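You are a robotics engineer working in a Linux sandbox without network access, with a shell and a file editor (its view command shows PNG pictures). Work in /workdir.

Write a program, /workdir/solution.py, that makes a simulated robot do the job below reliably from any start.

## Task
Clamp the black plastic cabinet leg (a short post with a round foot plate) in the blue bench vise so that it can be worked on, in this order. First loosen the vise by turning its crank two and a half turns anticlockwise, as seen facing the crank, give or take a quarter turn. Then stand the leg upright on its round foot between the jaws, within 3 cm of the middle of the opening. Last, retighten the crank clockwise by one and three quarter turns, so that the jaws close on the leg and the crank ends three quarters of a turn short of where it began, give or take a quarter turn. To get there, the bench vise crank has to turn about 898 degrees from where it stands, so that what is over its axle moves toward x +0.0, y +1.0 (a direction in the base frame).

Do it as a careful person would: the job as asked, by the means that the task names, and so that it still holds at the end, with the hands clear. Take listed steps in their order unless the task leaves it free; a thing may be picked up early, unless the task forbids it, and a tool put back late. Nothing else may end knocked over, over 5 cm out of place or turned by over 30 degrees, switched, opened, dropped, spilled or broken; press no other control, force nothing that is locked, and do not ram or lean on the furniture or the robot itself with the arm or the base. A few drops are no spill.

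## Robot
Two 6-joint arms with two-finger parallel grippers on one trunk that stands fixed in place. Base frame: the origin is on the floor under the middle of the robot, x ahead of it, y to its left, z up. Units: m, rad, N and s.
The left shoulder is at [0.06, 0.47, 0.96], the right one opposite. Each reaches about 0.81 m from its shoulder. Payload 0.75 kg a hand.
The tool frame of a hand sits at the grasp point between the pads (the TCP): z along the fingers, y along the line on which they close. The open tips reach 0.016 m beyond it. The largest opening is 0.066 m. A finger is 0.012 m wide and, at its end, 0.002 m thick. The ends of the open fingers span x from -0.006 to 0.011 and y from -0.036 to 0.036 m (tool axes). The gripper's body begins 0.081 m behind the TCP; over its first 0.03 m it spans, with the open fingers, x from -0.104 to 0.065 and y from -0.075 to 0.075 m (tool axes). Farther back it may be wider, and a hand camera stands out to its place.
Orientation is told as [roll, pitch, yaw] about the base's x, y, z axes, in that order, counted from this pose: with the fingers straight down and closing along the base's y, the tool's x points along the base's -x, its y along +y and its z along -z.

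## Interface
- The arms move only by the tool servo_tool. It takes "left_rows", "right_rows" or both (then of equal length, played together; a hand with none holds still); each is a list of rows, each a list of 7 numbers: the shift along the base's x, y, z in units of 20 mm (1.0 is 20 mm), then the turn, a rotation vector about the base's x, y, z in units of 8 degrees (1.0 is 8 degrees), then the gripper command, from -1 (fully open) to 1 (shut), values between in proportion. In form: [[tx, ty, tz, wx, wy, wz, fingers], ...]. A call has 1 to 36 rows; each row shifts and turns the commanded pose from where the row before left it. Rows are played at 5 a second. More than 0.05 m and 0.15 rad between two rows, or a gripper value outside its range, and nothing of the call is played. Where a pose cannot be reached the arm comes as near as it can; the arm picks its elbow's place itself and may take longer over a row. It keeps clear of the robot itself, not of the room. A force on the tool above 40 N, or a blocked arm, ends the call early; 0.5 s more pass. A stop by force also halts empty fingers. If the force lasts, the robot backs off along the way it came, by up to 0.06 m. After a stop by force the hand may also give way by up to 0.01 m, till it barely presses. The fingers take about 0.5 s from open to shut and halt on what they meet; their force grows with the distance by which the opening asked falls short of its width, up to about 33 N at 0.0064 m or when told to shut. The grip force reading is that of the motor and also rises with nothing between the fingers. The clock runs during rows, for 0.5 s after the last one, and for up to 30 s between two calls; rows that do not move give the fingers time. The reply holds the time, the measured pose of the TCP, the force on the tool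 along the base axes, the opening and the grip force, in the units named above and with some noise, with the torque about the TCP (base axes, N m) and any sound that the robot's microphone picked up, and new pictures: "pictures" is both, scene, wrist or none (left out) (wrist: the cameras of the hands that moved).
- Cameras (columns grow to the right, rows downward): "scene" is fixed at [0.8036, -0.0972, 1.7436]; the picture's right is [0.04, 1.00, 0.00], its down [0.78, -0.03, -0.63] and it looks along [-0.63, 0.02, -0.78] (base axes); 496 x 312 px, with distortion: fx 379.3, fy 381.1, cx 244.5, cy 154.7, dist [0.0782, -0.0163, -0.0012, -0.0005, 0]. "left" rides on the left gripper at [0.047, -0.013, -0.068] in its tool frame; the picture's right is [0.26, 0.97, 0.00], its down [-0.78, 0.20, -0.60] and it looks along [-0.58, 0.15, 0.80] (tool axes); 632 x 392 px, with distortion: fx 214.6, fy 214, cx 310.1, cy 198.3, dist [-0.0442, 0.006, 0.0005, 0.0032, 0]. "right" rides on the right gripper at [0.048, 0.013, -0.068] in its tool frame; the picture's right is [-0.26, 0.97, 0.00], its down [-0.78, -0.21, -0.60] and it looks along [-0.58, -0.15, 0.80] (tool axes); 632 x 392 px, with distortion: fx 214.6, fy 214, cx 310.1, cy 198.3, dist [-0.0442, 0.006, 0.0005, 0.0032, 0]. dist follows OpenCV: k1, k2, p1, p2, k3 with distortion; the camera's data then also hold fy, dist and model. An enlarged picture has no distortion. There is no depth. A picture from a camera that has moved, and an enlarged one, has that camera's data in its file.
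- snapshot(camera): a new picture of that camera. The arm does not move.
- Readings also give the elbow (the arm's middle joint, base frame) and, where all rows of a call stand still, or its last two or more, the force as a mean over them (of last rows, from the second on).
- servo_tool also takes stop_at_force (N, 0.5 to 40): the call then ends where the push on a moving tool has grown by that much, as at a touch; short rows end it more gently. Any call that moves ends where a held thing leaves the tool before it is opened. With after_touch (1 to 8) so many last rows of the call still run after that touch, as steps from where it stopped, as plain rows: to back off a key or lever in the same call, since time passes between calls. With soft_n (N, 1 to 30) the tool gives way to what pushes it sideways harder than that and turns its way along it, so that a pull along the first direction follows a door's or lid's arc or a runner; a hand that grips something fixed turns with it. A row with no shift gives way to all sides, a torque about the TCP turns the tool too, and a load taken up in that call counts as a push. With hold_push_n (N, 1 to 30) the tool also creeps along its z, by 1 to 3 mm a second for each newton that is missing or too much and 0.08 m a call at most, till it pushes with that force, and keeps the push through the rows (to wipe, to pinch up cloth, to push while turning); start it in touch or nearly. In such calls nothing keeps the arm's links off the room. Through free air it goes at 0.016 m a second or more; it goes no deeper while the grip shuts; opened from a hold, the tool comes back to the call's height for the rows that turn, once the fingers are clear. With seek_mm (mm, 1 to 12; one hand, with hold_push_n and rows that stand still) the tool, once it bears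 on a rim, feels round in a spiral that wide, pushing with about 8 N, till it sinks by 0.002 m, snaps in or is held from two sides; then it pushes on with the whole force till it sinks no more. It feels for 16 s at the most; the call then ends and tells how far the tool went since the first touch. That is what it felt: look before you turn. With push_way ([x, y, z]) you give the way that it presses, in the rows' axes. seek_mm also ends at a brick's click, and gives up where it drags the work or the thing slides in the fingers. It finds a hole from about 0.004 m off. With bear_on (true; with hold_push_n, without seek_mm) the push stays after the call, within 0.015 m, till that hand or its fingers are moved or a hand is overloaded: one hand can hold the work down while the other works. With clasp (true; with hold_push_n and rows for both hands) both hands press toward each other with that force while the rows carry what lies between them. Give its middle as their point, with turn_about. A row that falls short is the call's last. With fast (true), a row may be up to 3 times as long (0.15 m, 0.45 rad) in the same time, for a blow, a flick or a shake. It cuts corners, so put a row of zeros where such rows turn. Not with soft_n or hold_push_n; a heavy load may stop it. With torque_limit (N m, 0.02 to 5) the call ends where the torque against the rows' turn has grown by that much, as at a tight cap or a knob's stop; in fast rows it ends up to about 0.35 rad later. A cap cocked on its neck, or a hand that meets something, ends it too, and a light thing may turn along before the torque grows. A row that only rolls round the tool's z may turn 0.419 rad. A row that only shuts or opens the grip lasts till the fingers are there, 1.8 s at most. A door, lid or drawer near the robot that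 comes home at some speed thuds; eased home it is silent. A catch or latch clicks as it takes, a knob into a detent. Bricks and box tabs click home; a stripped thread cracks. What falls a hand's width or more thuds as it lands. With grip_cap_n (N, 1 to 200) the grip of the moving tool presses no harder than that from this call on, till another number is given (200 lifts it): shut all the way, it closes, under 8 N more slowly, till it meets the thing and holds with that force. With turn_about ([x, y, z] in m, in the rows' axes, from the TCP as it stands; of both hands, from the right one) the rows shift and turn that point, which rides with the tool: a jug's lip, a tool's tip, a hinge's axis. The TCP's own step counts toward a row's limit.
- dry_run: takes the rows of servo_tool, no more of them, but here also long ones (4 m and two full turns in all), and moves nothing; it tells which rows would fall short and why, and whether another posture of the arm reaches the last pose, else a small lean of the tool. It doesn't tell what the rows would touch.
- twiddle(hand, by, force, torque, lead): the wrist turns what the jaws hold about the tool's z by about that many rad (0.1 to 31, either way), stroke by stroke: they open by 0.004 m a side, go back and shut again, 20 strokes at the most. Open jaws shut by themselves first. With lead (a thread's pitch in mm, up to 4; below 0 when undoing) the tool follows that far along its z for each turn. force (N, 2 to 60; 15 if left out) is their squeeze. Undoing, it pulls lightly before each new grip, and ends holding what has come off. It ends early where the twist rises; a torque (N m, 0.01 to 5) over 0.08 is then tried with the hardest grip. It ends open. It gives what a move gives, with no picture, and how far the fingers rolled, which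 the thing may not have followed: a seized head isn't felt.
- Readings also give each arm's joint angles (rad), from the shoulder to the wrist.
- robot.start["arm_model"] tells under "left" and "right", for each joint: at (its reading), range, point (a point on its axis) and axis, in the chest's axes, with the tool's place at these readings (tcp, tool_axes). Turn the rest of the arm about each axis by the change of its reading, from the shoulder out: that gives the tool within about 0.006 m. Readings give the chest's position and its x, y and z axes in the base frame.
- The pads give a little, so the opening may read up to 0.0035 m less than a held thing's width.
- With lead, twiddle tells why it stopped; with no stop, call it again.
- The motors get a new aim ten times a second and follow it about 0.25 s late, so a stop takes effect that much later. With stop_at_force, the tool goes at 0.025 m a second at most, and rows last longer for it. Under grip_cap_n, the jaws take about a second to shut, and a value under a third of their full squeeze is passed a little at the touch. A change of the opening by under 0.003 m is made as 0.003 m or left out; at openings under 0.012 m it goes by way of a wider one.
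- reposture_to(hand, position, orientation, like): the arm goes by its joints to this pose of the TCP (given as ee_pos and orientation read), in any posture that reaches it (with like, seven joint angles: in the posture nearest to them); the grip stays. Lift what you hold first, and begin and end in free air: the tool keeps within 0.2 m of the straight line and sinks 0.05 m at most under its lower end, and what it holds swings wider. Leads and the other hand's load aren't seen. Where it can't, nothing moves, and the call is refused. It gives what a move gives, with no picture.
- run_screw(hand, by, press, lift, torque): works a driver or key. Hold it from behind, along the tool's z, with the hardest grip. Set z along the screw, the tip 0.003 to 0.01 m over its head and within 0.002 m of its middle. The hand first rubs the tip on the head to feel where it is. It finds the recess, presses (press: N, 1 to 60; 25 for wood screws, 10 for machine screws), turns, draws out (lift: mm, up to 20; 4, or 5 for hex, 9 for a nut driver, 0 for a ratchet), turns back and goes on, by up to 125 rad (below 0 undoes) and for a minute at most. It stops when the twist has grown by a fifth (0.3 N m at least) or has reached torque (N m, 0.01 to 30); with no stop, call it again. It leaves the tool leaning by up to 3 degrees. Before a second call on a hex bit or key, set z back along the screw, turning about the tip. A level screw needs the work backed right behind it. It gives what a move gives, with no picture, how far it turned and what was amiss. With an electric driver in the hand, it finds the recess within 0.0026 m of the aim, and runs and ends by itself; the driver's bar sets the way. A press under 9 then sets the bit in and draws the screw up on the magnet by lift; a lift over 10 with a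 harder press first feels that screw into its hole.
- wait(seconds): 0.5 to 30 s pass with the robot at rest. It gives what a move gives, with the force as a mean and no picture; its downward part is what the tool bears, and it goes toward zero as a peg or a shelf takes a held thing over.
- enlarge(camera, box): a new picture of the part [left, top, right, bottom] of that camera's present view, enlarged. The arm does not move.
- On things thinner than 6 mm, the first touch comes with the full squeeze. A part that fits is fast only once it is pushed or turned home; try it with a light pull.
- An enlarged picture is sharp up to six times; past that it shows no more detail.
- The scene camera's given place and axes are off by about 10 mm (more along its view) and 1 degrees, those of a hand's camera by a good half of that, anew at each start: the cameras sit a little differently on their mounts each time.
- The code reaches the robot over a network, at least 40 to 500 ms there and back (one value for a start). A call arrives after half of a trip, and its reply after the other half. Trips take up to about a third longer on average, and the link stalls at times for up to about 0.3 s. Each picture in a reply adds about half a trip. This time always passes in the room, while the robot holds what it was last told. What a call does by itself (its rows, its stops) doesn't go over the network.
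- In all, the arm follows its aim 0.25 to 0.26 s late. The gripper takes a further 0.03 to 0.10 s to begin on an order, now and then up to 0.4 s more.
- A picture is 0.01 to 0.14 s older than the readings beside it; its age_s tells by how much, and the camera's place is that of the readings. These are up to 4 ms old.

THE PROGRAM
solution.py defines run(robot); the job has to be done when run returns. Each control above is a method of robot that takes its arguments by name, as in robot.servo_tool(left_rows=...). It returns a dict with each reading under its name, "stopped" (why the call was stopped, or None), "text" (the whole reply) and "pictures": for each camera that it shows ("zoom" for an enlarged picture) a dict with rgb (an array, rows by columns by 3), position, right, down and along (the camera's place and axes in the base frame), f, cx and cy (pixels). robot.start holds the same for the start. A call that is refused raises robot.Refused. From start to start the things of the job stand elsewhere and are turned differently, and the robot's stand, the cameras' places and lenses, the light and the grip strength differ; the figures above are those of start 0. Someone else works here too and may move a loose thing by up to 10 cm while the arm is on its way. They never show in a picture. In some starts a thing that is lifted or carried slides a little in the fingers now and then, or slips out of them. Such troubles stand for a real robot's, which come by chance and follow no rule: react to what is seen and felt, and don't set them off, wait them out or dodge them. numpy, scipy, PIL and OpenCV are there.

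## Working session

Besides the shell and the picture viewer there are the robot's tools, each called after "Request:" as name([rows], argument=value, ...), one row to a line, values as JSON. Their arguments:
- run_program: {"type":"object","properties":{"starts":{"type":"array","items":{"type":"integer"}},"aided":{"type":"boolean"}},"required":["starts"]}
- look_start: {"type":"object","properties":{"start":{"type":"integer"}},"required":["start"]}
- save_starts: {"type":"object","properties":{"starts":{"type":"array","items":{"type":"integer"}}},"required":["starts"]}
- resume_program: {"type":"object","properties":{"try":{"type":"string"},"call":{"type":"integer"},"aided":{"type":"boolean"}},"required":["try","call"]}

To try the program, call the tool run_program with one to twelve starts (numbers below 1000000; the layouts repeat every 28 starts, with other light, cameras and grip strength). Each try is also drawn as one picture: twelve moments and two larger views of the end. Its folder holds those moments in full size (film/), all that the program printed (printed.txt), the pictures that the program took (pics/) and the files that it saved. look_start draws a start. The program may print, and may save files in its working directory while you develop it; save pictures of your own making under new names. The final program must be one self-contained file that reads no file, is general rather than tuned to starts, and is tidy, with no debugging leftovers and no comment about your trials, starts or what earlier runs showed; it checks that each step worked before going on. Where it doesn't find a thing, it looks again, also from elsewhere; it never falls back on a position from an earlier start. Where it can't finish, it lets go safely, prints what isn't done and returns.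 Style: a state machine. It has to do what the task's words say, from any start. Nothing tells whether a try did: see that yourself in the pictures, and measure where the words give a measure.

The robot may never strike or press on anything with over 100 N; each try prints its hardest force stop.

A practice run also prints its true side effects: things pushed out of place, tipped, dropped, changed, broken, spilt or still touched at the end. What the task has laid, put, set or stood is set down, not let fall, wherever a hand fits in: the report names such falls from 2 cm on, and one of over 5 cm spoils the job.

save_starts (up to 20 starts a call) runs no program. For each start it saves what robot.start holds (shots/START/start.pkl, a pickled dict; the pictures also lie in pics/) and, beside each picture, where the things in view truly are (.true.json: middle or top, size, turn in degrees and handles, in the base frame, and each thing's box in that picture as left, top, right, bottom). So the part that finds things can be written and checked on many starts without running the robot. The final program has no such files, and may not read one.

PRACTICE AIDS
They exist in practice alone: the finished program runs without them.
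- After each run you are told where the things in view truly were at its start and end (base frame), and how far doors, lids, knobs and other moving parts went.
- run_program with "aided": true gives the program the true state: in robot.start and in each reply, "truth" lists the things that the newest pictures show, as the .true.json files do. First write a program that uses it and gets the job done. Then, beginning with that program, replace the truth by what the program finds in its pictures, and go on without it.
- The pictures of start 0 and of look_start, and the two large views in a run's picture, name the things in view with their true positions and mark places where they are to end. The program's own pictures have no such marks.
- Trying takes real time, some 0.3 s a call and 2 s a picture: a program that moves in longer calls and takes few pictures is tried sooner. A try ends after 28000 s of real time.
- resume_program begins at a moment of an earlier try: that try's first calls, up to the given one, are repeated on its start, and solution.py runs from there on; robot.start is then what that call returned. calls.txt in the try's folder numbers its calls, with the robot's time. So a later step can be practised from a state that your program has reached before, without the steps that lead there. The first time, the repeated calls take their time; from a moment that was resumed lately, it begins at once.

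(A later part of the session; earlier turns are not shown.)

View /workdir/v/scene0.png

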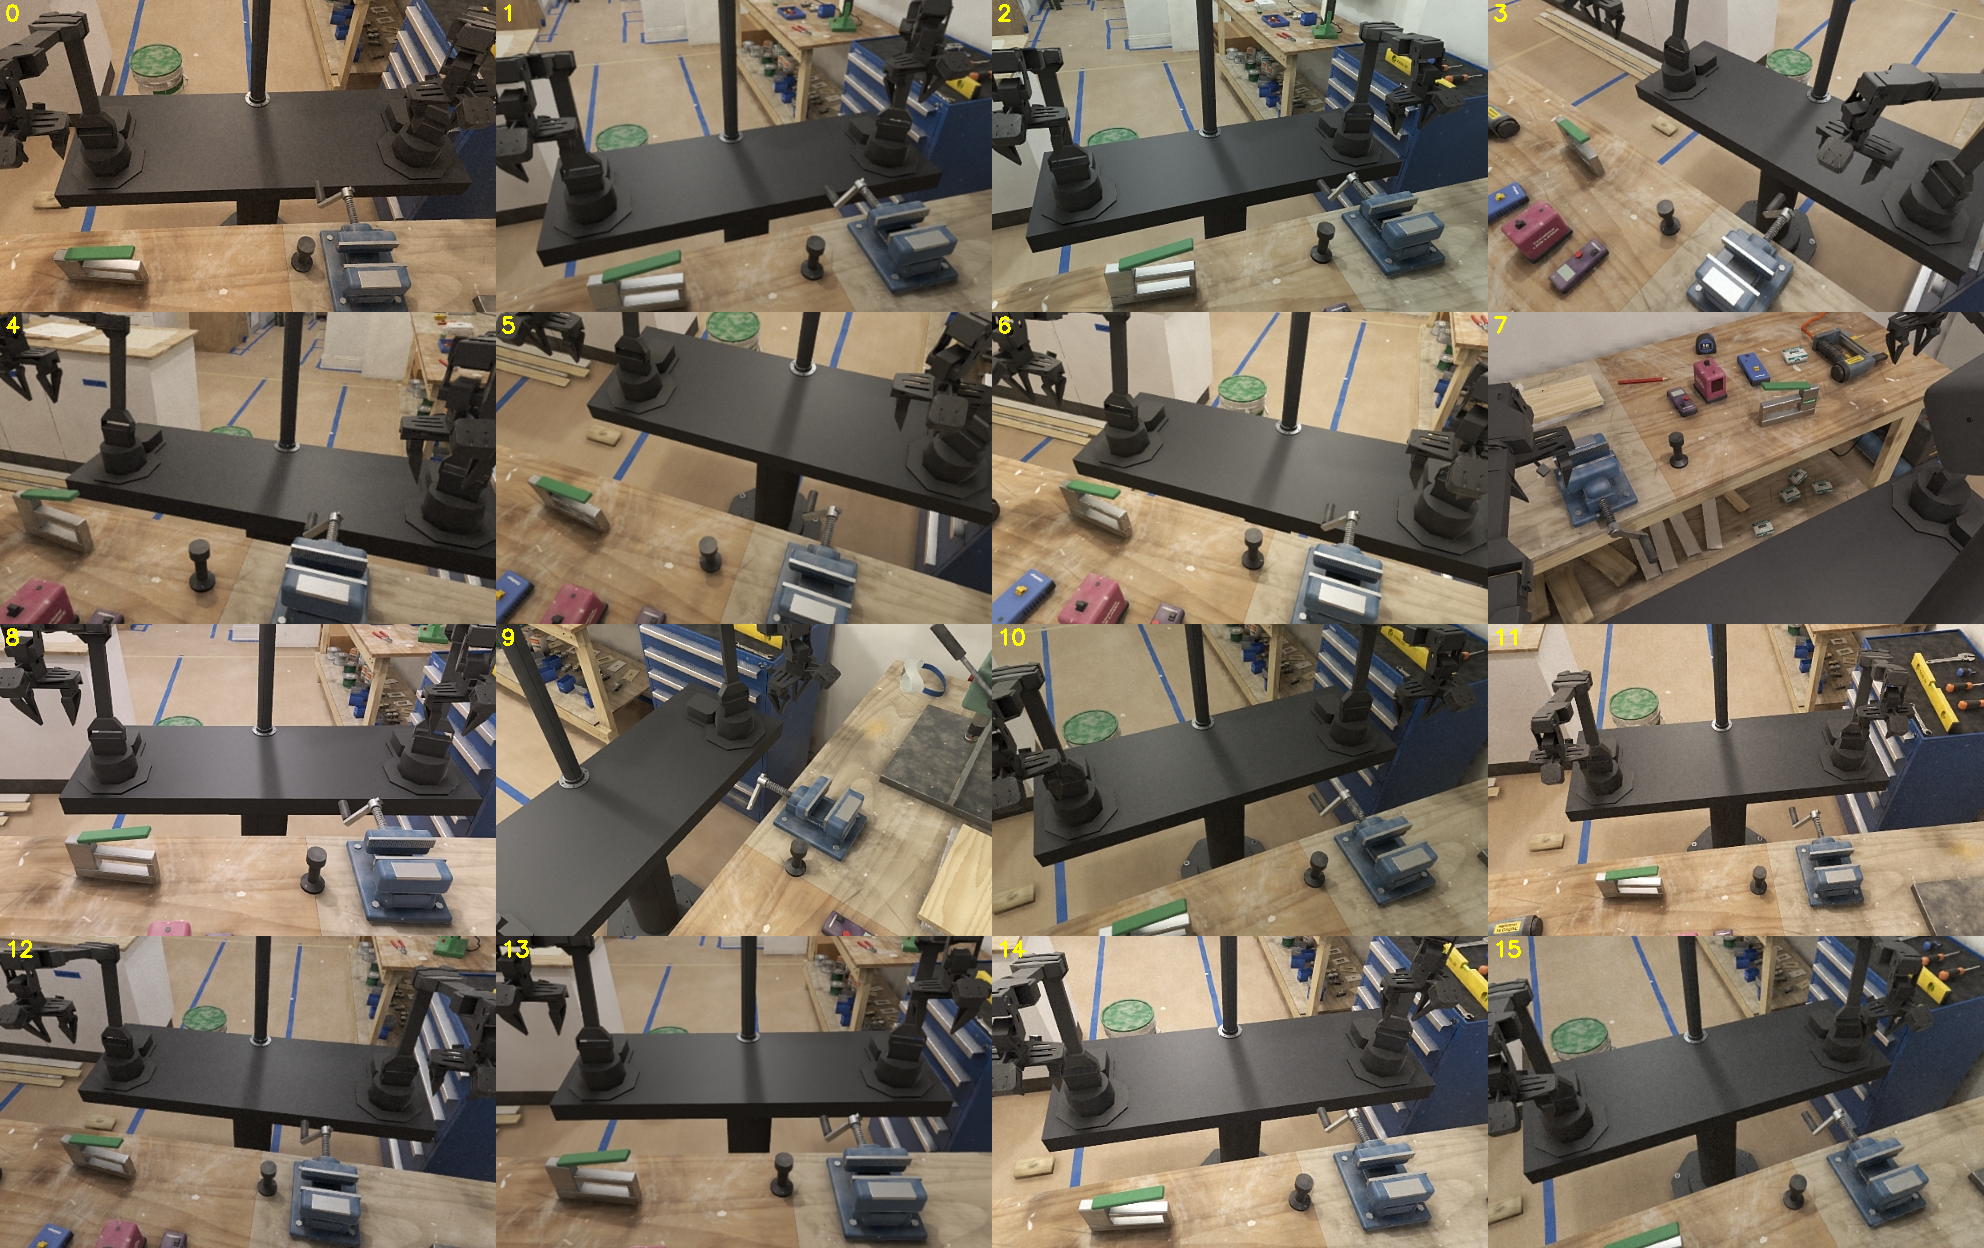

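View /workdir/v/left0.png

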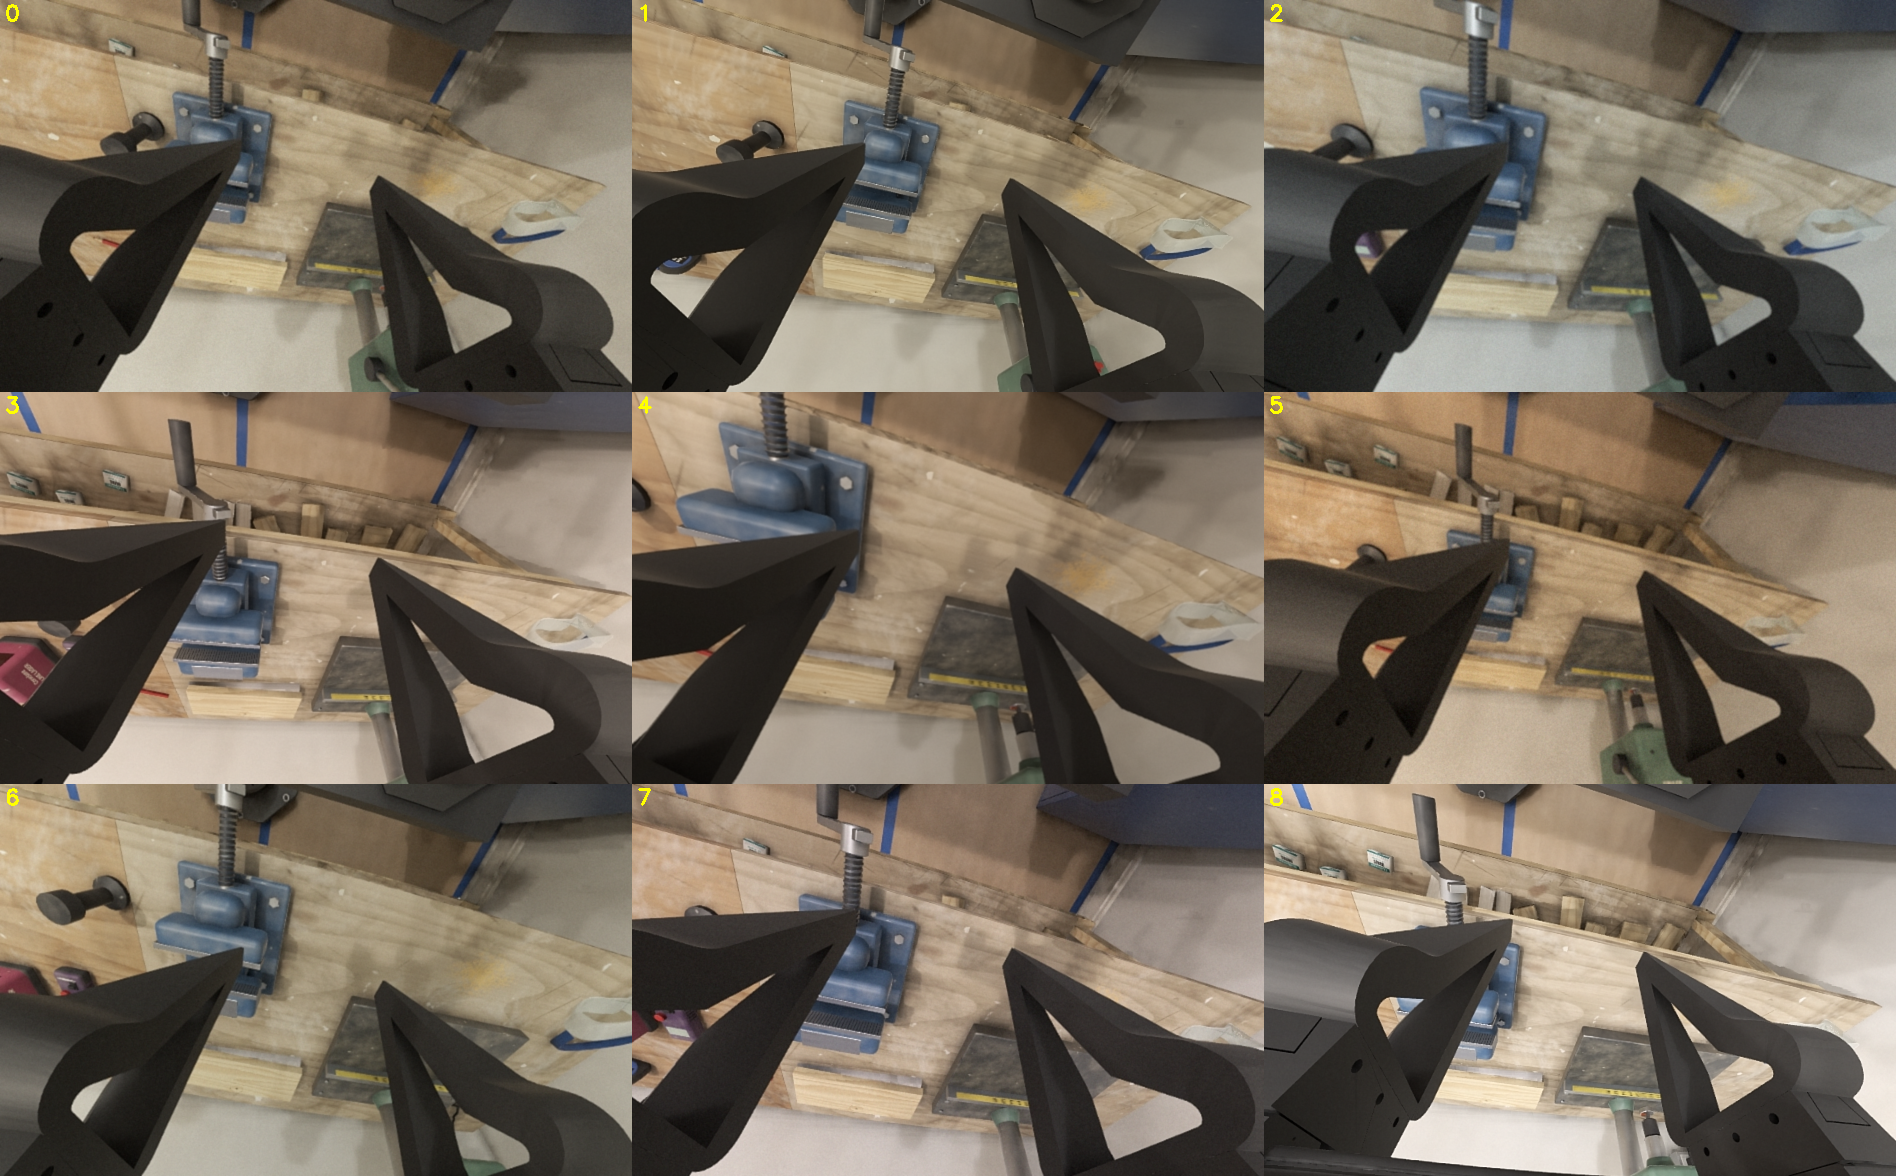

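```bash
cd /workdir; mkdir -p dev; cat > dev/base.py <<'EOF'
import numpy as np, cv2, pickle
from scipy.spatial.transform import Rotation as Rot
R0 = np.diag([-1.0, 1.0, -1.0])
def rot_of(rpy): return Rot.from_euler('xyz', rpy).as_matrix() @ R0
def rpy_of(R): return Rot.from_matrix(R @ R0.T).as_euler('xyz')
def tool(tilt, yaw, roll=0.0):
    return Rot.from_euler('z', yaw, degrees=True).as_matrix() @ Rot.from_euler('y', -tilt, degrees=True).as_matrix() @ R0 @ Rot.from_euler('z', roll, degrees=True).as_matrix()
LOG=[]
class Arm:
    def __init__(s, robot, hand='left'):
        s.r=robot; s.h=hand; s.last=robot.start; s.g=-1.0
        s.cp=s.p.copy(); s.cR=s.R.copy()
    @property
    def p(s): return np.array(s.last[s.h+'_ee_pos'])
    @property
    def R(s): return rot_of(s.last[s.h+'_orientation'])
    def rows(s, rows, **kw):
        s.last=s.r.servo_tool(**{s.h+'_rows':[list(map(float,r)) for r in rows]}, **kw)
        LOG.append(s.last)
        return s.last
    def go(s, p, R=None, g=None, step=0.03, astep=0.13, rel='cmd', **kw):
        p=np.array(p,float)
        p0,R0_=(s.cp,s.cR) if rel=='cmd' else (s.p,s.R)
        if R is None: R=R0_
        if g is not None: s.g=g
        d=p-p0; w=Rot.from_matrix(R@R0_.T).as_rotvec()
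        n=int(max(1,np.ceil(np.linalg.norm(d)/step),np.ceil(np.linalg.norm(w)/astep)))
        row=list(d/n/0.02)+list(np.degrees(w)/n/8)+[s.g]
        while n>0:
            k=min(n,36); s.rows([row]*k, **kw); n-=k
        s.cp=p; s.cR=R
        e=Rot.from_matrix(s.R@R.T).as_rotvec()
        print('go',p.round(3),'err',((s.p-p)*1000).round(1),np.degrees(e).round(1),'F',s.last[s.h+'_wrist_force'],'q',s.last[s.h+'_joint angles'],'t',s.last['clock'],s.last['stopped'])
        return s.last
EOF
cat > dev/e1.py <<'EOF'
def run(robot):
    a=Arm(robot)
    print(robot.start.get('truth'))
    piv=np.array([0.316,0.25,0.93])
    def look(p,R):
        a.go(p,R,pictures='wrist')
    look([0.36,0.25,1.15],tool(0,0))
    print(a.last['text'])
    a.rows([[0,0,0,0,0,0,-1]]*2); print(a.p)
    a.rows([[0,0,0,0,0,0,-1]]*2); print(a.p)
    look([0.50,0.25,1.12],tool(0,0))
    LOG.append(robot.enlarge(camera='left',box=[160,0,480,200]))
    look([0.56,0.25,1.10],tool(-20,0))
    LOG.append(robot.enlarge(camera='left',box=[160,0,480,200]))
    look([0.50,0.16,1.10],tool(10,-90))
    LOG.append(robot.enlarge(camera='left',box=[160,0,480,200]))
    look([0.40,0.16,1.08],tool(10,-90))
    LOG.append(robot.enlarge(camera='left',box=[160,0,480,200]))
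    look([0.30,0.14,1.08],tool(0,-90))
    LOG.append(robot.enlarge(camera='left',box=[160,0,480,200]))
    look([0.36,0.25,1.08],tool(-10,0))
    LOG.append(robot.enlarge(camera='left',box=[160,0,480,200]))
    LOG.append(robot.enlarge(camera='scene',box=[290,140,490,310]))
    print(LOG[-1]['text'], LOG[-1].keys(), {k:v for k,v in LOG[-1]['pictures']['zoom'].items() if k!='rgb'})
    pickle.dump(LOG,open('log.pkl','wb'))
EOF
cat dev/base.py dev/e1.py > solution.py
```

```text
(no output)
```

Request:
run_program(starts=[8], aided=true)

```text
start 8: the program ran to its end; ended at 16 s after 16 calls; force stops 0; side effects: none; picture: runs/004_start8/film.png
truly, at the start (base frame, m): bench vise crank middle [0.313, 0.222, 0.899], turned to 3378.0 degrees (shut 0.0, open 4200.0); cabinet leg middle [0.512, 0.078, 0.927], turned -154.0 degrees; bench vise throat top [0.48, 0.25, 0.94], turned -90.0 degrees; bench vise jaw middle [0.456, 0.25, 0.953], slid to 0.0563 (shut 0.0, open 0.07); staple gun lever middle [0.492, -0.325, 1.006], turned to -0.0 degrees (shut 0.0, open 19.0); staple gun middle [0.49, -0.34, 0.932], turned -98.0 degrees
truly, at the end (base frame, m): bench vise crank middle [0.313, 0.222, 0.899], turned to 3378.0 degrees (shut 0.0, open 4200.0); cabinet leg middle [0.512, 0.078, 0.927], turned -154.0 degrees; bench vise throat top [0.48, 0.25, 0.94], turned -90.0 degrees; bench vise jaw middle [0.456, 0.25, 0.953], slid to 0.0563 (shut 0.0, open 0.07); staple gun lever middle [0.492, -0.325, 1.006], turned to -0.0 degrees (shut 0.0, open 19.0); staple gun middle [0.49, -0.34, 0.932], turned -98.0 degrees
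truly, parts that move: bench vise crank turns from 0 (shut) to 4200 (open) degrees: 3378 at the start, 3378 to 3378 on the way, 3378 at the end; bench vise jaw slides from 0 (shut) to 70 (open) mm: 56.3 at the start, 56.3 to 56.3 on the way, 56.3 at the end; staple gun lever turns from 0 (shut) to 19 (open) degrees: -0 at the start, -0 to -0 on the way, -0 at the end; laser measure switch slides from 0 (shut) to 14 (open) mm: 0 at the start, 0 to 0 on the way, 0 at the end
8, -0.281, 1.02]], 'moves': 'turns', 'axis': [-0.99, 0.14, 0.0], 'pivot': [0.482, -0.399, 0.98], 'now': -0.0, 'shut_open': [0.0, 19.0]}, {'name': 'staple gun', 'centre': [0.49, -0.34, 0.932], 'size': [0.18, 0.026, 0.105], 'yaw': -98.0, 'tilt': 0, 'foot_top_z': [0.88, 0.985]}]
go [0.36 0.25 1.15] err [-1.4  0.7 -3.8] [-0.1 -0.   0.1] F [-13.7, 10.5, -14.6] q [0.634, 0.086, 0.0, 1.173, 0.002, 1.883, 0.634] t 1.8 None
clock: 1.8
left_ee_pos: [0.3586, 0.2507, 1.1462]
left_orientation: [-0.002, 0.0, 0.002]
left_wrist_force: [-13.7, 10.5, -14.6]
left_torque: [-0.25, -0.19, -0.05]
left_gripper_width: 0.0661
left_finger_force: 0.0
left_joint angles: [0.634, 0.086, 0.0, 1.173, 0.002, 1.883, 0.634]
left_elbow: [0.1278, 0.4199, 1.254]
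right_ee_pos: [0.3008, -0.47, 1.158]
right_orientation: [0.0, 0.007, 0.003]
right_wrist_force: [-0.8, -0.4, -1.3]
right_torque: [-0.01, -0.24, -0.01]
right_gripper_width: 0.0661
right_finger_force: 0.2
right_joint angles: [0.0, -0.335, 0.0, 1.583, 0.0, 1.901, -0.003]
right_elbow: [0.017, -0.4701, 1.263]
left joints allow a turn about the tool's z of: [3.665, -2.269]
chest position: [0.0003, -0.0, 0.9599]
chest axes: [[1.0, 0.0, 0.0], [0.0, 1.0, 0.0], [0.0, 0.0, 1.0]]
[0.3596 0.25   1.1468]
[0.3597 0.2499 1.147 ]
go [0.5  0.25 1.12] err [-4.4 -1.4 -3. ] [-0.   0.1  0.2] F [-14.8, 5.9, -8.4] q [0.471, 0.698, 0.0, 0.288, 0.0, 2.157, 0.475] t 5.3 None
go [0.56 0.25 1.1 ] err [-62.9  -1.9  13.4] [  0.2 -19.7   0.1] F [6.0, -4.8, 5.3] q [0.469, 0.709, 0.0, 0.284, 0.0, 2.155, 0.473] t 6.3 None
go [0.5  0.16 1.1 ] err [-57.5   0.2   3.6] [-19.1   1.9   0.7] F [15.0, -9.0, 6.2] q [0.501, 0.304, 0.0, 1.1, 0.457, 1.508, -1.031] t 9.6 None
go [0.4  0.16 1.08] err [-57.9  -1.4   7.9] [-19.1   2.    0.1] F [15.1, -10.5, 6.1] q [0.639, -0.002, 0.0, 1.566, 0.438, 1.309, -0.984] t 11.2 None
go [0.3  0.14 1.08] err [-57.5  -2.4  10.4] [-19.2   1.    0.3] F [9.4, -12.4, 5.7] q [0.962, -0.113, 0.0, 1.637, 0.208, 1.354, -0.623] t 12.7 None
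go [0.36 0.25 1.08] err [-66.4   0.8  13.6] [  0.3 -19.6  -0.7] F [-7.7, 6.2, -10.3] q [0.833, -0.201, 0.0, 1.689, -0.127, 1.543, 0.817] t 16.1 None
1.86 times; it has an f, cx and cy of its own dict_keys(['stopped', 'text', '1.86 times; it has an f, cx and cy of its own', 'truth', 'pictures']) {'position': array([ 1.0327, -0.053 ,  1.5826]), 'right': array([0.0019, 1.    , 0.    ]), 'down': array([ 0.6021, -0.0012, -0.7985]), 'along': array([-0.7985,  0.0016, -0.6021]), 'f': 727.8, 'cx': 33.6, 'cy': 27.0, 'age_s': 0.09}
```

```bash
cd /workdir; ls runs/004_start8 runs/004_start8/pics; cat runs/004_start8/calls.txt | cut -c1-200; cat > dev/mont.py <<'EOF'
import sys,cv2,numpy as np
out=sys.argv[1]; n=int(sys.argv[2]); ims=[cv2.imread(f) for f in sys.argv[3:]]
h=max(i.shape[0] for i in ims); w=max(i.shape[1] for i in ims)
T=[]
for i,f in zip(ims,sys.argv[3:]):
    t=np.zeros((h,w,3),np.uint8); t[:i.shape[0],:i.shape[1]]=i; cv2.putText(t,f.split('/')[-1][:-4],(4,14),0,0.45,(0,255,255),1); T.append(t)
while len(T)%n: T.append(np.zeros((h,w,3),np.uint8))
cv2.imwrite(out,np.vstack([np.hstack(T[i:i+n]) for i in range(0,len(T),n)]))
EOF
python3 dev/mont.py v/a.png 3 runs/004_start8/pics/*left.png runs/004_start8/pics/*zoom*.png
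```

```text
runs/004_start8:
calls.txt
film
film.png
log.pkl
pics
printed.txt
solution.py

runs/004_start8/pics:
000_left.json
000_left.png
000_right.json
000_right.png
000_scene.json
000_scene.png
001_left.json
001_left.png
004_left.json
004_left.png
006_zoom.json
006_zoom.png
007_left.json
007_left.png
008_zoom.json
008_zoom.png
009_left.json
009_left.png
010_zoom.json
010_zoom.png
011_left.json
011_left.png
013_zoom.json
013_zoom.png
014_left.json
014_left.png
015_zoom.json
015_zoom.png
016_left.json
016_left.png
017_zoom.json
017_zoom.png
019_zoom.json
019_zoom.png
1 1.8 s servo_tool
2 2.8 s servo_tool
3 3.8 s servo_tool
4 5.3 s servo_tool
5 5.5 s enlarge
6 6.3 s servo_tool
7 6.4 s enlarge
8 9.6 s servo_tool
9 9.8 s enlarge
10 11.2 s servo_tool
11 11.3 s enlarge
12 12.7 s servo_tool
13 12.8 s enlarge
14 16.1 s servo_tool
15 16.2 s enlarge
16 16.3 s enlarge
```

View /workdir/v/a.png

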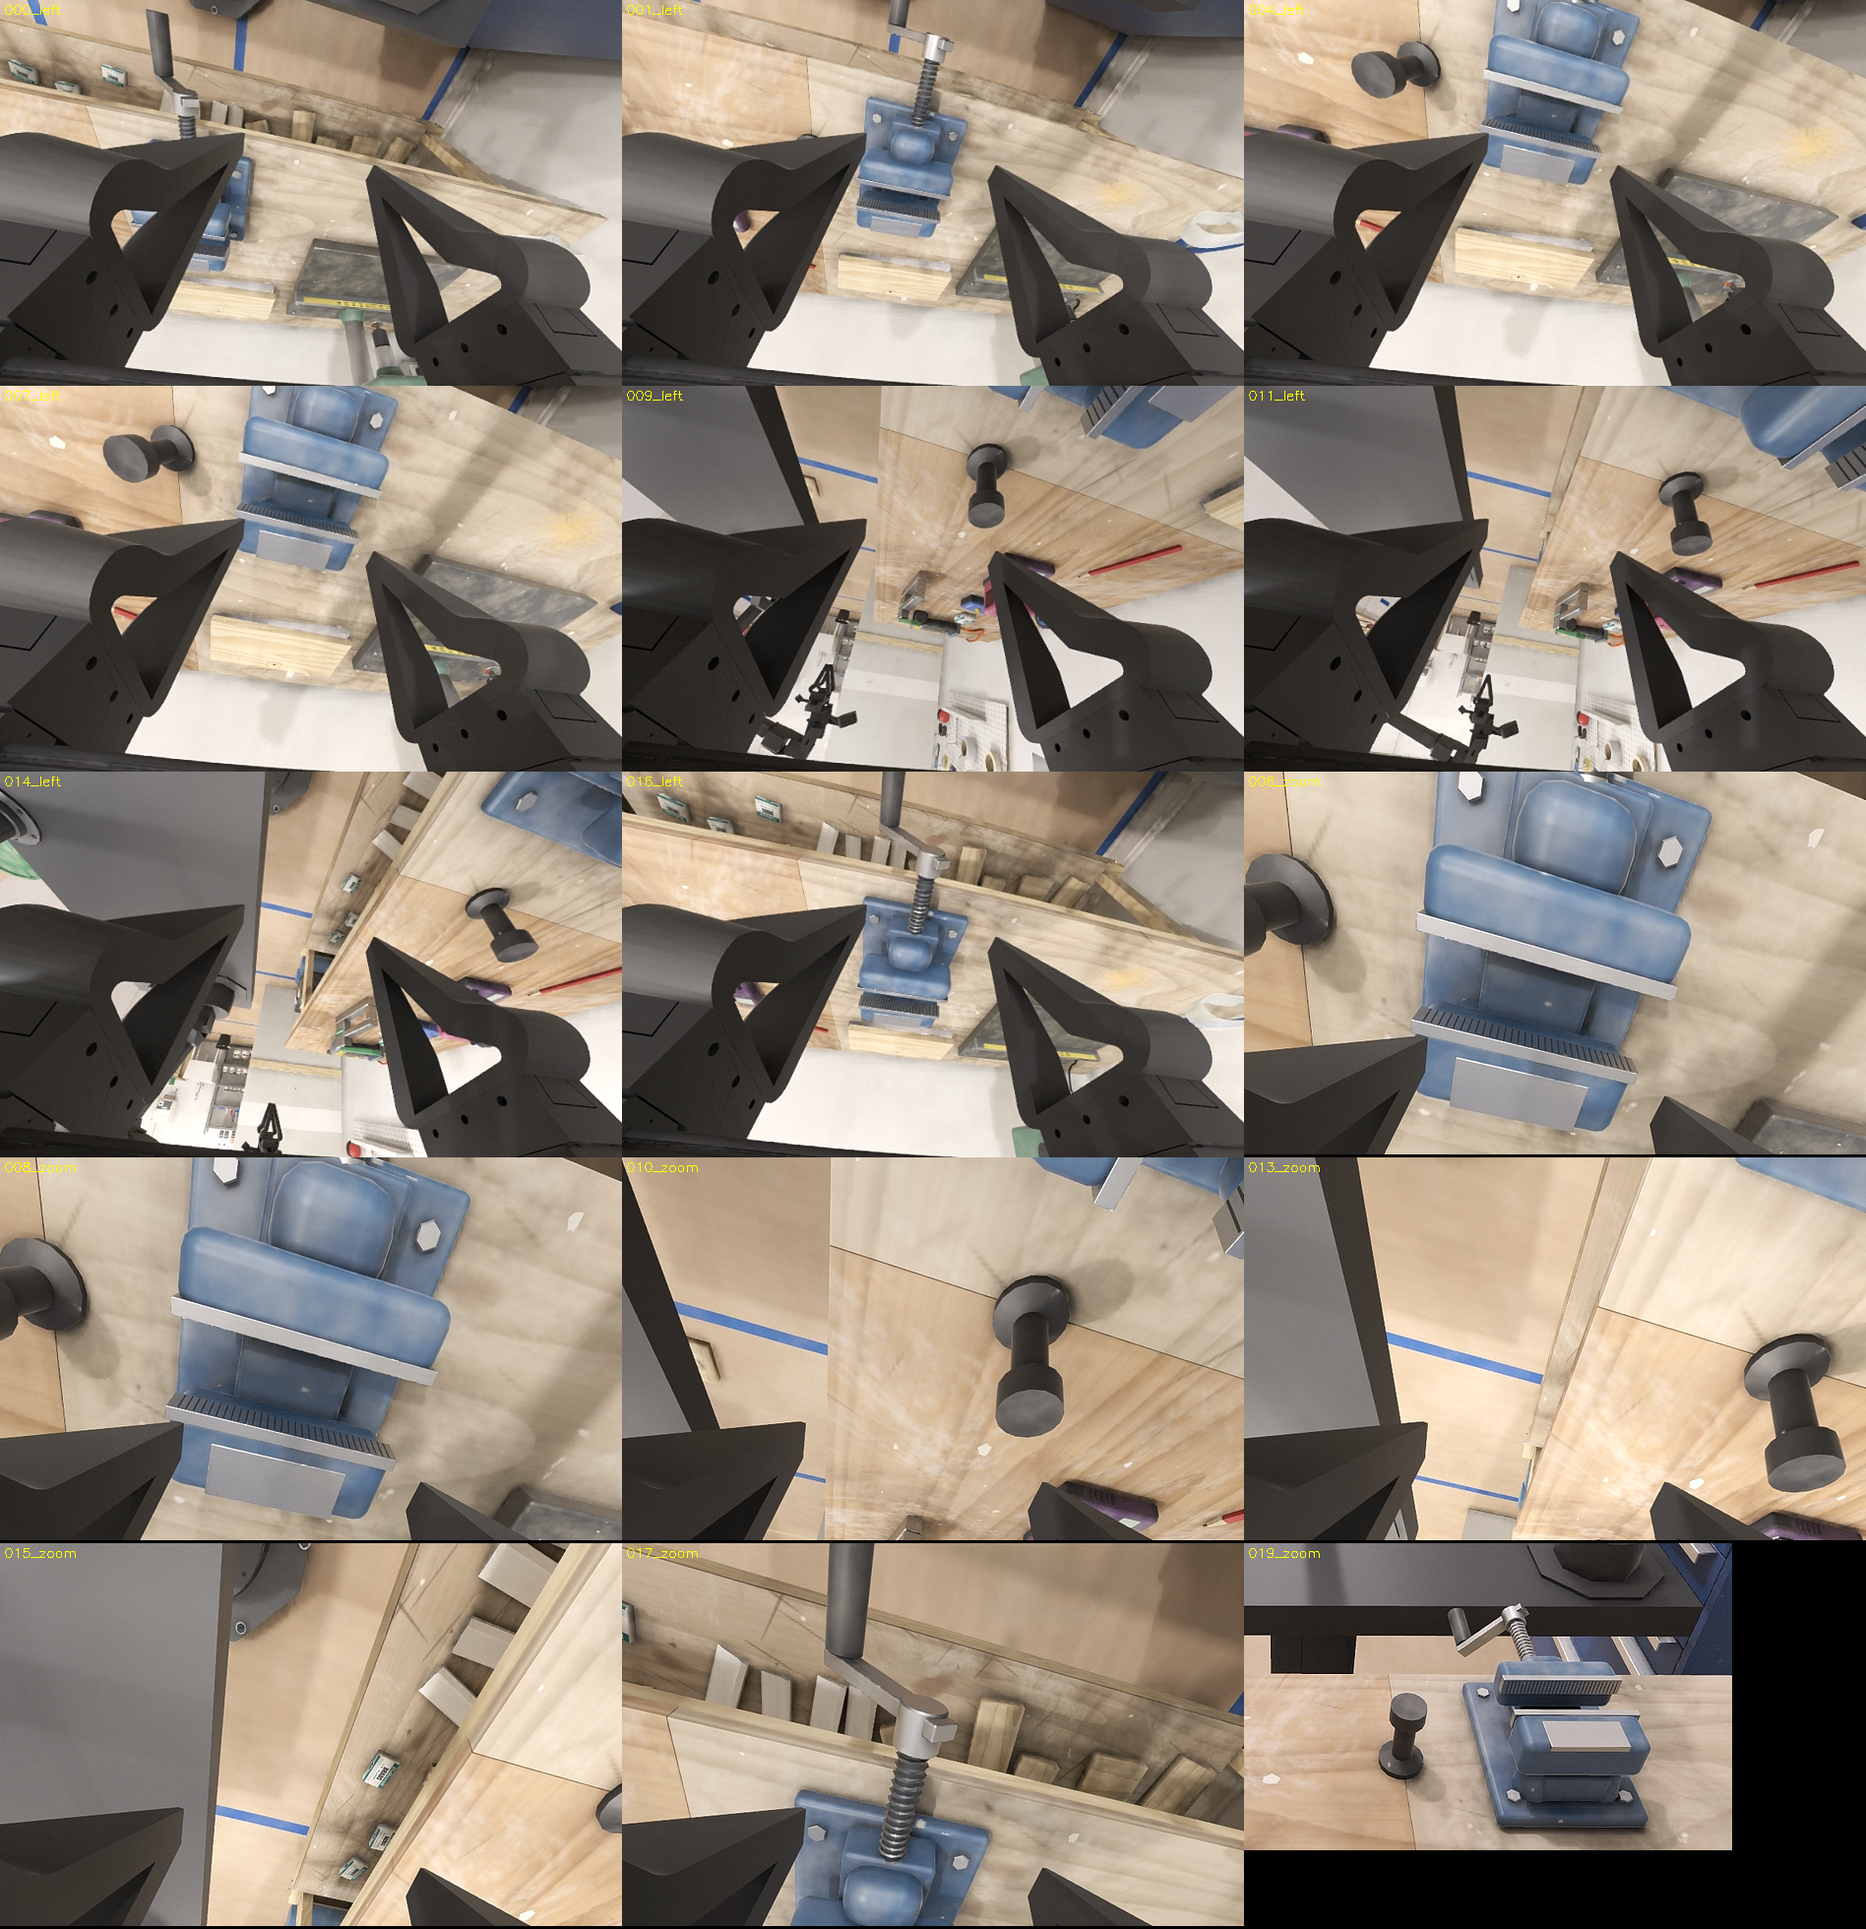

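```bash
cd /workdir; cat > dev/e2.py <<'EOF'
def tr(rep,name):
    for t in rep.get('truth',[]):
        if t['name']==name: return t
def run(robot):
    a=Arm(robot)
    c=tr(robot.start,'bench vise crank'); piv=np.array(c['pivot']); h=np.array(c['handles'][0])
    R=tool(35,0); z=R[:,2]
    a.go(h-z*0.06+[0,0,0.15],R,pictures='both')
    a.go(h-z*0.05,R,pictures='both',step=0.02)
    a.go(h+z*0.0,R,pictures='both',step=0.01)
    a.rows([[0,0,0,0,0,0,1]]*4,pictures='both'); a.g=1
    print(a.last['text'])
    th=np.arctan2(h[1]-piv[1],h[2]-piv[2])
    def P(t): return np.array([h[0],piv[1]+0.08*np.sin(t),piv[2]+0.08*np.cos(t)])
    for k in range(12):
        rows=[]
        for i in range(5):
            d=P(th+np.radians(9))-P(th); th+=np.radians(9)
            rows.append(list(d/0.02)+[0,0,0,1])
        r=a.rows(rows,pictures='both')
        c=tr(r,'bench vise crank')
        print(k,'cmd',round(np.degrees(th)),'now',c and 3378-c['now'],'err',((a.p-P(th))*1000).round(1),'h-p',c and ((np.array(c['handles'][0])-a.p)*1000).round(0),'F',r['left_wrist_force'],r['left_torque'],r['left_gripper_width'],r['left_finger_force'],np.degrees(r['left_orientation']).round(1),r['stopped'])
        if r['stopped']: break
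    pickle.dump(LOG,open('log.pkl','wb'))
EOF
cat dev/base.py dev/e2.py > solution.py
```

```text
(no output)
```

Request:
run_program(starts=[8], aided=true)

```text
start 8: the program ran to its end; ended at 19 s after 11 calls; force stops 1, the hardest at 40 N; side effects: vise crank is still touched; picture: runs/005_start8/film.png
truly, at the start (base frame, m): bench vise crank middle [0.313, 0.222, 0.899], turned to 3378.0 degrees (shut 0.0, open 4200.0); cabinet leg middle [0.512, 0.078, 0.927], turned -154.0 degrees; bench vise throat top [0.48, 0.25, 0.94], turned -90.0 degrees; bench vise jaw middle [0.456, 0.25, 0.953], slid to 0.0563 (shut 0.0, open 0.07); staple gun lever middle [0.492, -0.325, 1.006], turned to -0.0 degrees (shut 0.0, open 19.0); staple gun middle [0.49, -0.34, 0.932], turned -98.0 degrees
truly, at the end (base frame, m): bench vise crank middle [0.308, 0.278, 0.899], turned to 3101.7 degrees (shut 0.0, open 4200.0); cabinet leg middle [0.512, 0.078, 0.927], turned -154.0 degrees; bench vise throat top [0.48, 0.25, 0.94], turned -90.0 degrees; bench vise jaw middle [0.451, 0.25, 0.953], slid to 0.0517 (shut 0.0, open 0.07); staple gun lever middle [0.492, -0.325, 1.006], turned to -0.0 degrees (shut 0.0, open 19.0); staple gun middle [0.49, -0.34, 0.932], turned -98.0 degrees
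truly, parts that move: bench vise crank turns from 0 (shut) to 4200 (open) degrees: 3378 at the start, 3101.6 to 3378 on the way, 3101.7 at the end; bench vise jaw slides from 0 (shut) to 70 (open) mm: 56.3 at the start, 51.7 to 56.3 on the way, 51.7 at the end; staple gun lever turns from 0 (shut) to 19 (open) degrees: -0 at the start, -0 to -0 on the way, -0 at the end
go [0.232 0.196 1.07 ] err [-0.5  3.  -1.7] [0.3 0.1 0.1] F [-1.6, 5.5, 0.0] q [1.363, -0.262, 0.0, 1.943, -0.609, 1.368, 1.459] t 1.9 None
go [0.237 0.196 0.912] err [-1.6 -0.6  3.4] [-0.2 -0.5 -0.2] F [-0.9, -2.8, 6.3] q [1.356, -0.052, 0.0, 2.286, -0.789, 0.925, 1.85] t 4.2 None
go [0.266 0.196 0.871] err [-3.2  0.   2.2] [-0.3 -0.6 -0.2] F [-0.5, -3.4, 6.8] q [1.264, 0.073, 0.0, 2.316, -0.916, 0.77, 1.948] t 5.9 None
clock: 7.7
left_ee_pos: [0.2637, 0.1979, 0.8719]
left_orientation: [0.0, -0.62, 0.002]
left_wrist_force: [-0.8, 5.4, 6.1]
left_mean force: [-1.09, 3.66, 6.54]
left_torque: [-0.23, 0.17, -0.18]
left_gripper_width: 0.0216
left_finger_force: 32.7
left_joint angles: [1.258, 0.077, 0.0, 2.318, -0.916, 0.77, 1.948]
left_elbow: [0.0849, 0.3922, 1.2548]
right_ee_pos: [0.3007, -0.47, 1.158]
right_orientation: [0.0, 0.007, 0.003]
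right_wrist_force: [-0.6, -1.3, -0.6]
right_mean force: [-0.44, 0.1, -0.99]
right_torque: [-0.02, -0.19, -0.01]
right_gripper_width: 0.0661
right_finger_force: 0.0
right_joint angles: [0.0, -0.335, 0.0, 1.583, 0.0, 1.901, -0.003]
right_elbow: [0.0179, -0.47, 1.2628]
left joints allow a turn about the tool's z of: [4.887, -1.047]
chest position: [0.0003, -0.0, 0.9599]
chest axes: [[1.0, 0.0, 0.0001], [0.0, 1.0, 0.0], [-0.0001, 0.0, 1.0]]
0 cmd -93 now 31.699999999999818 err [ -4.3   6.  -22.1] h-p [ 4. -3.  4.] F [5.0, -4.6, -25.3] [-0.87, 0.02, -0.45] 0.0204 32.8 [  3.2 -33.8  -1.2] None
1 cmd -48 now 81.0 err [ -5.3  -4.6 -14.4] h-p [ 4. -3.  4.] F [3.9, -15.5, -15.5] [-0.86, -0.09, -0.43] 0.0204 33.1 [  1.4 -34.3  -1.3] None
2 cmd -3 now 125.30000000000018 err [ -6.2 -10.7  -8. ] h-p [ 4. -4.  6.] F [0.9, -25.2, -4.8] [-0.31, -0.17, -0.01] 0.0202 33.2 [  0.1 -34.   -0.5] None
3 cmd 42 now 168.9000000000001 err [ -6.1 -10.1  -0.2] h-p [ 3. -3. 10.] F [-2.7, -23.9, 4.6] [-0.31, 0.23, 0.25] 0.019 32.9 [ -2.1 -34.4   0.6] None
4 cmd 87 now 210.69999999999982 err [-4.8 -1.6  2.9] h-p [ 2. -2. 18.] F [-16.4, 3.5, 14.9] [0.09, -0.02, 0.45] 0.0174 33.2 [ -1.8 -34.9   1.8] None
5 cmd 132 now 252.5999999999999 err [-3.9 16.4 -4.6] h-p [-0. -2. 26.] F [-6.5, 19.8, 6.0] [-0.23, -0.2, 0.47] 0.0157 32.9 [  0.8 -34.4   3.5] None
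6 cmd 177 now 276.4000000000001 err [-4.6 54.6 -8.5] h-p [ 1. -5. 28.] F [10.7, -19.9, -15.5] [0.63, 0.17, 0.35] 0.0157 32.6 [  3.8 -33.5   2.3] stopped in row 5 (left hand): the force on the tool passed its limit at 40 N (the readings are from after the stop); the commanded pose is now the measured one
```

```bash
cd /workdir; ls runs/005_start8/pics | grep png | tr '\n' ' '; python3 dev/mont.py v/a.png 3 $(ls runs/005_start8/pics/*left.png | sed -n '3,11p')
```

```text
000_left.png 000_right.png 000_scene.png 001_left.png 001_scene.png 002_left.png 002_scene.png 003_left.png 003_scene.png 004_left.png 004_scene.png 005_left.png 005_scene.png 006_left.png 006_scene.png 007_left.png 007_scene.png 008_left.png 008_scene.png 009_left.png 009_scene.png 010_left.png 010_scene.png 011_left.png 011_scene.png 
```

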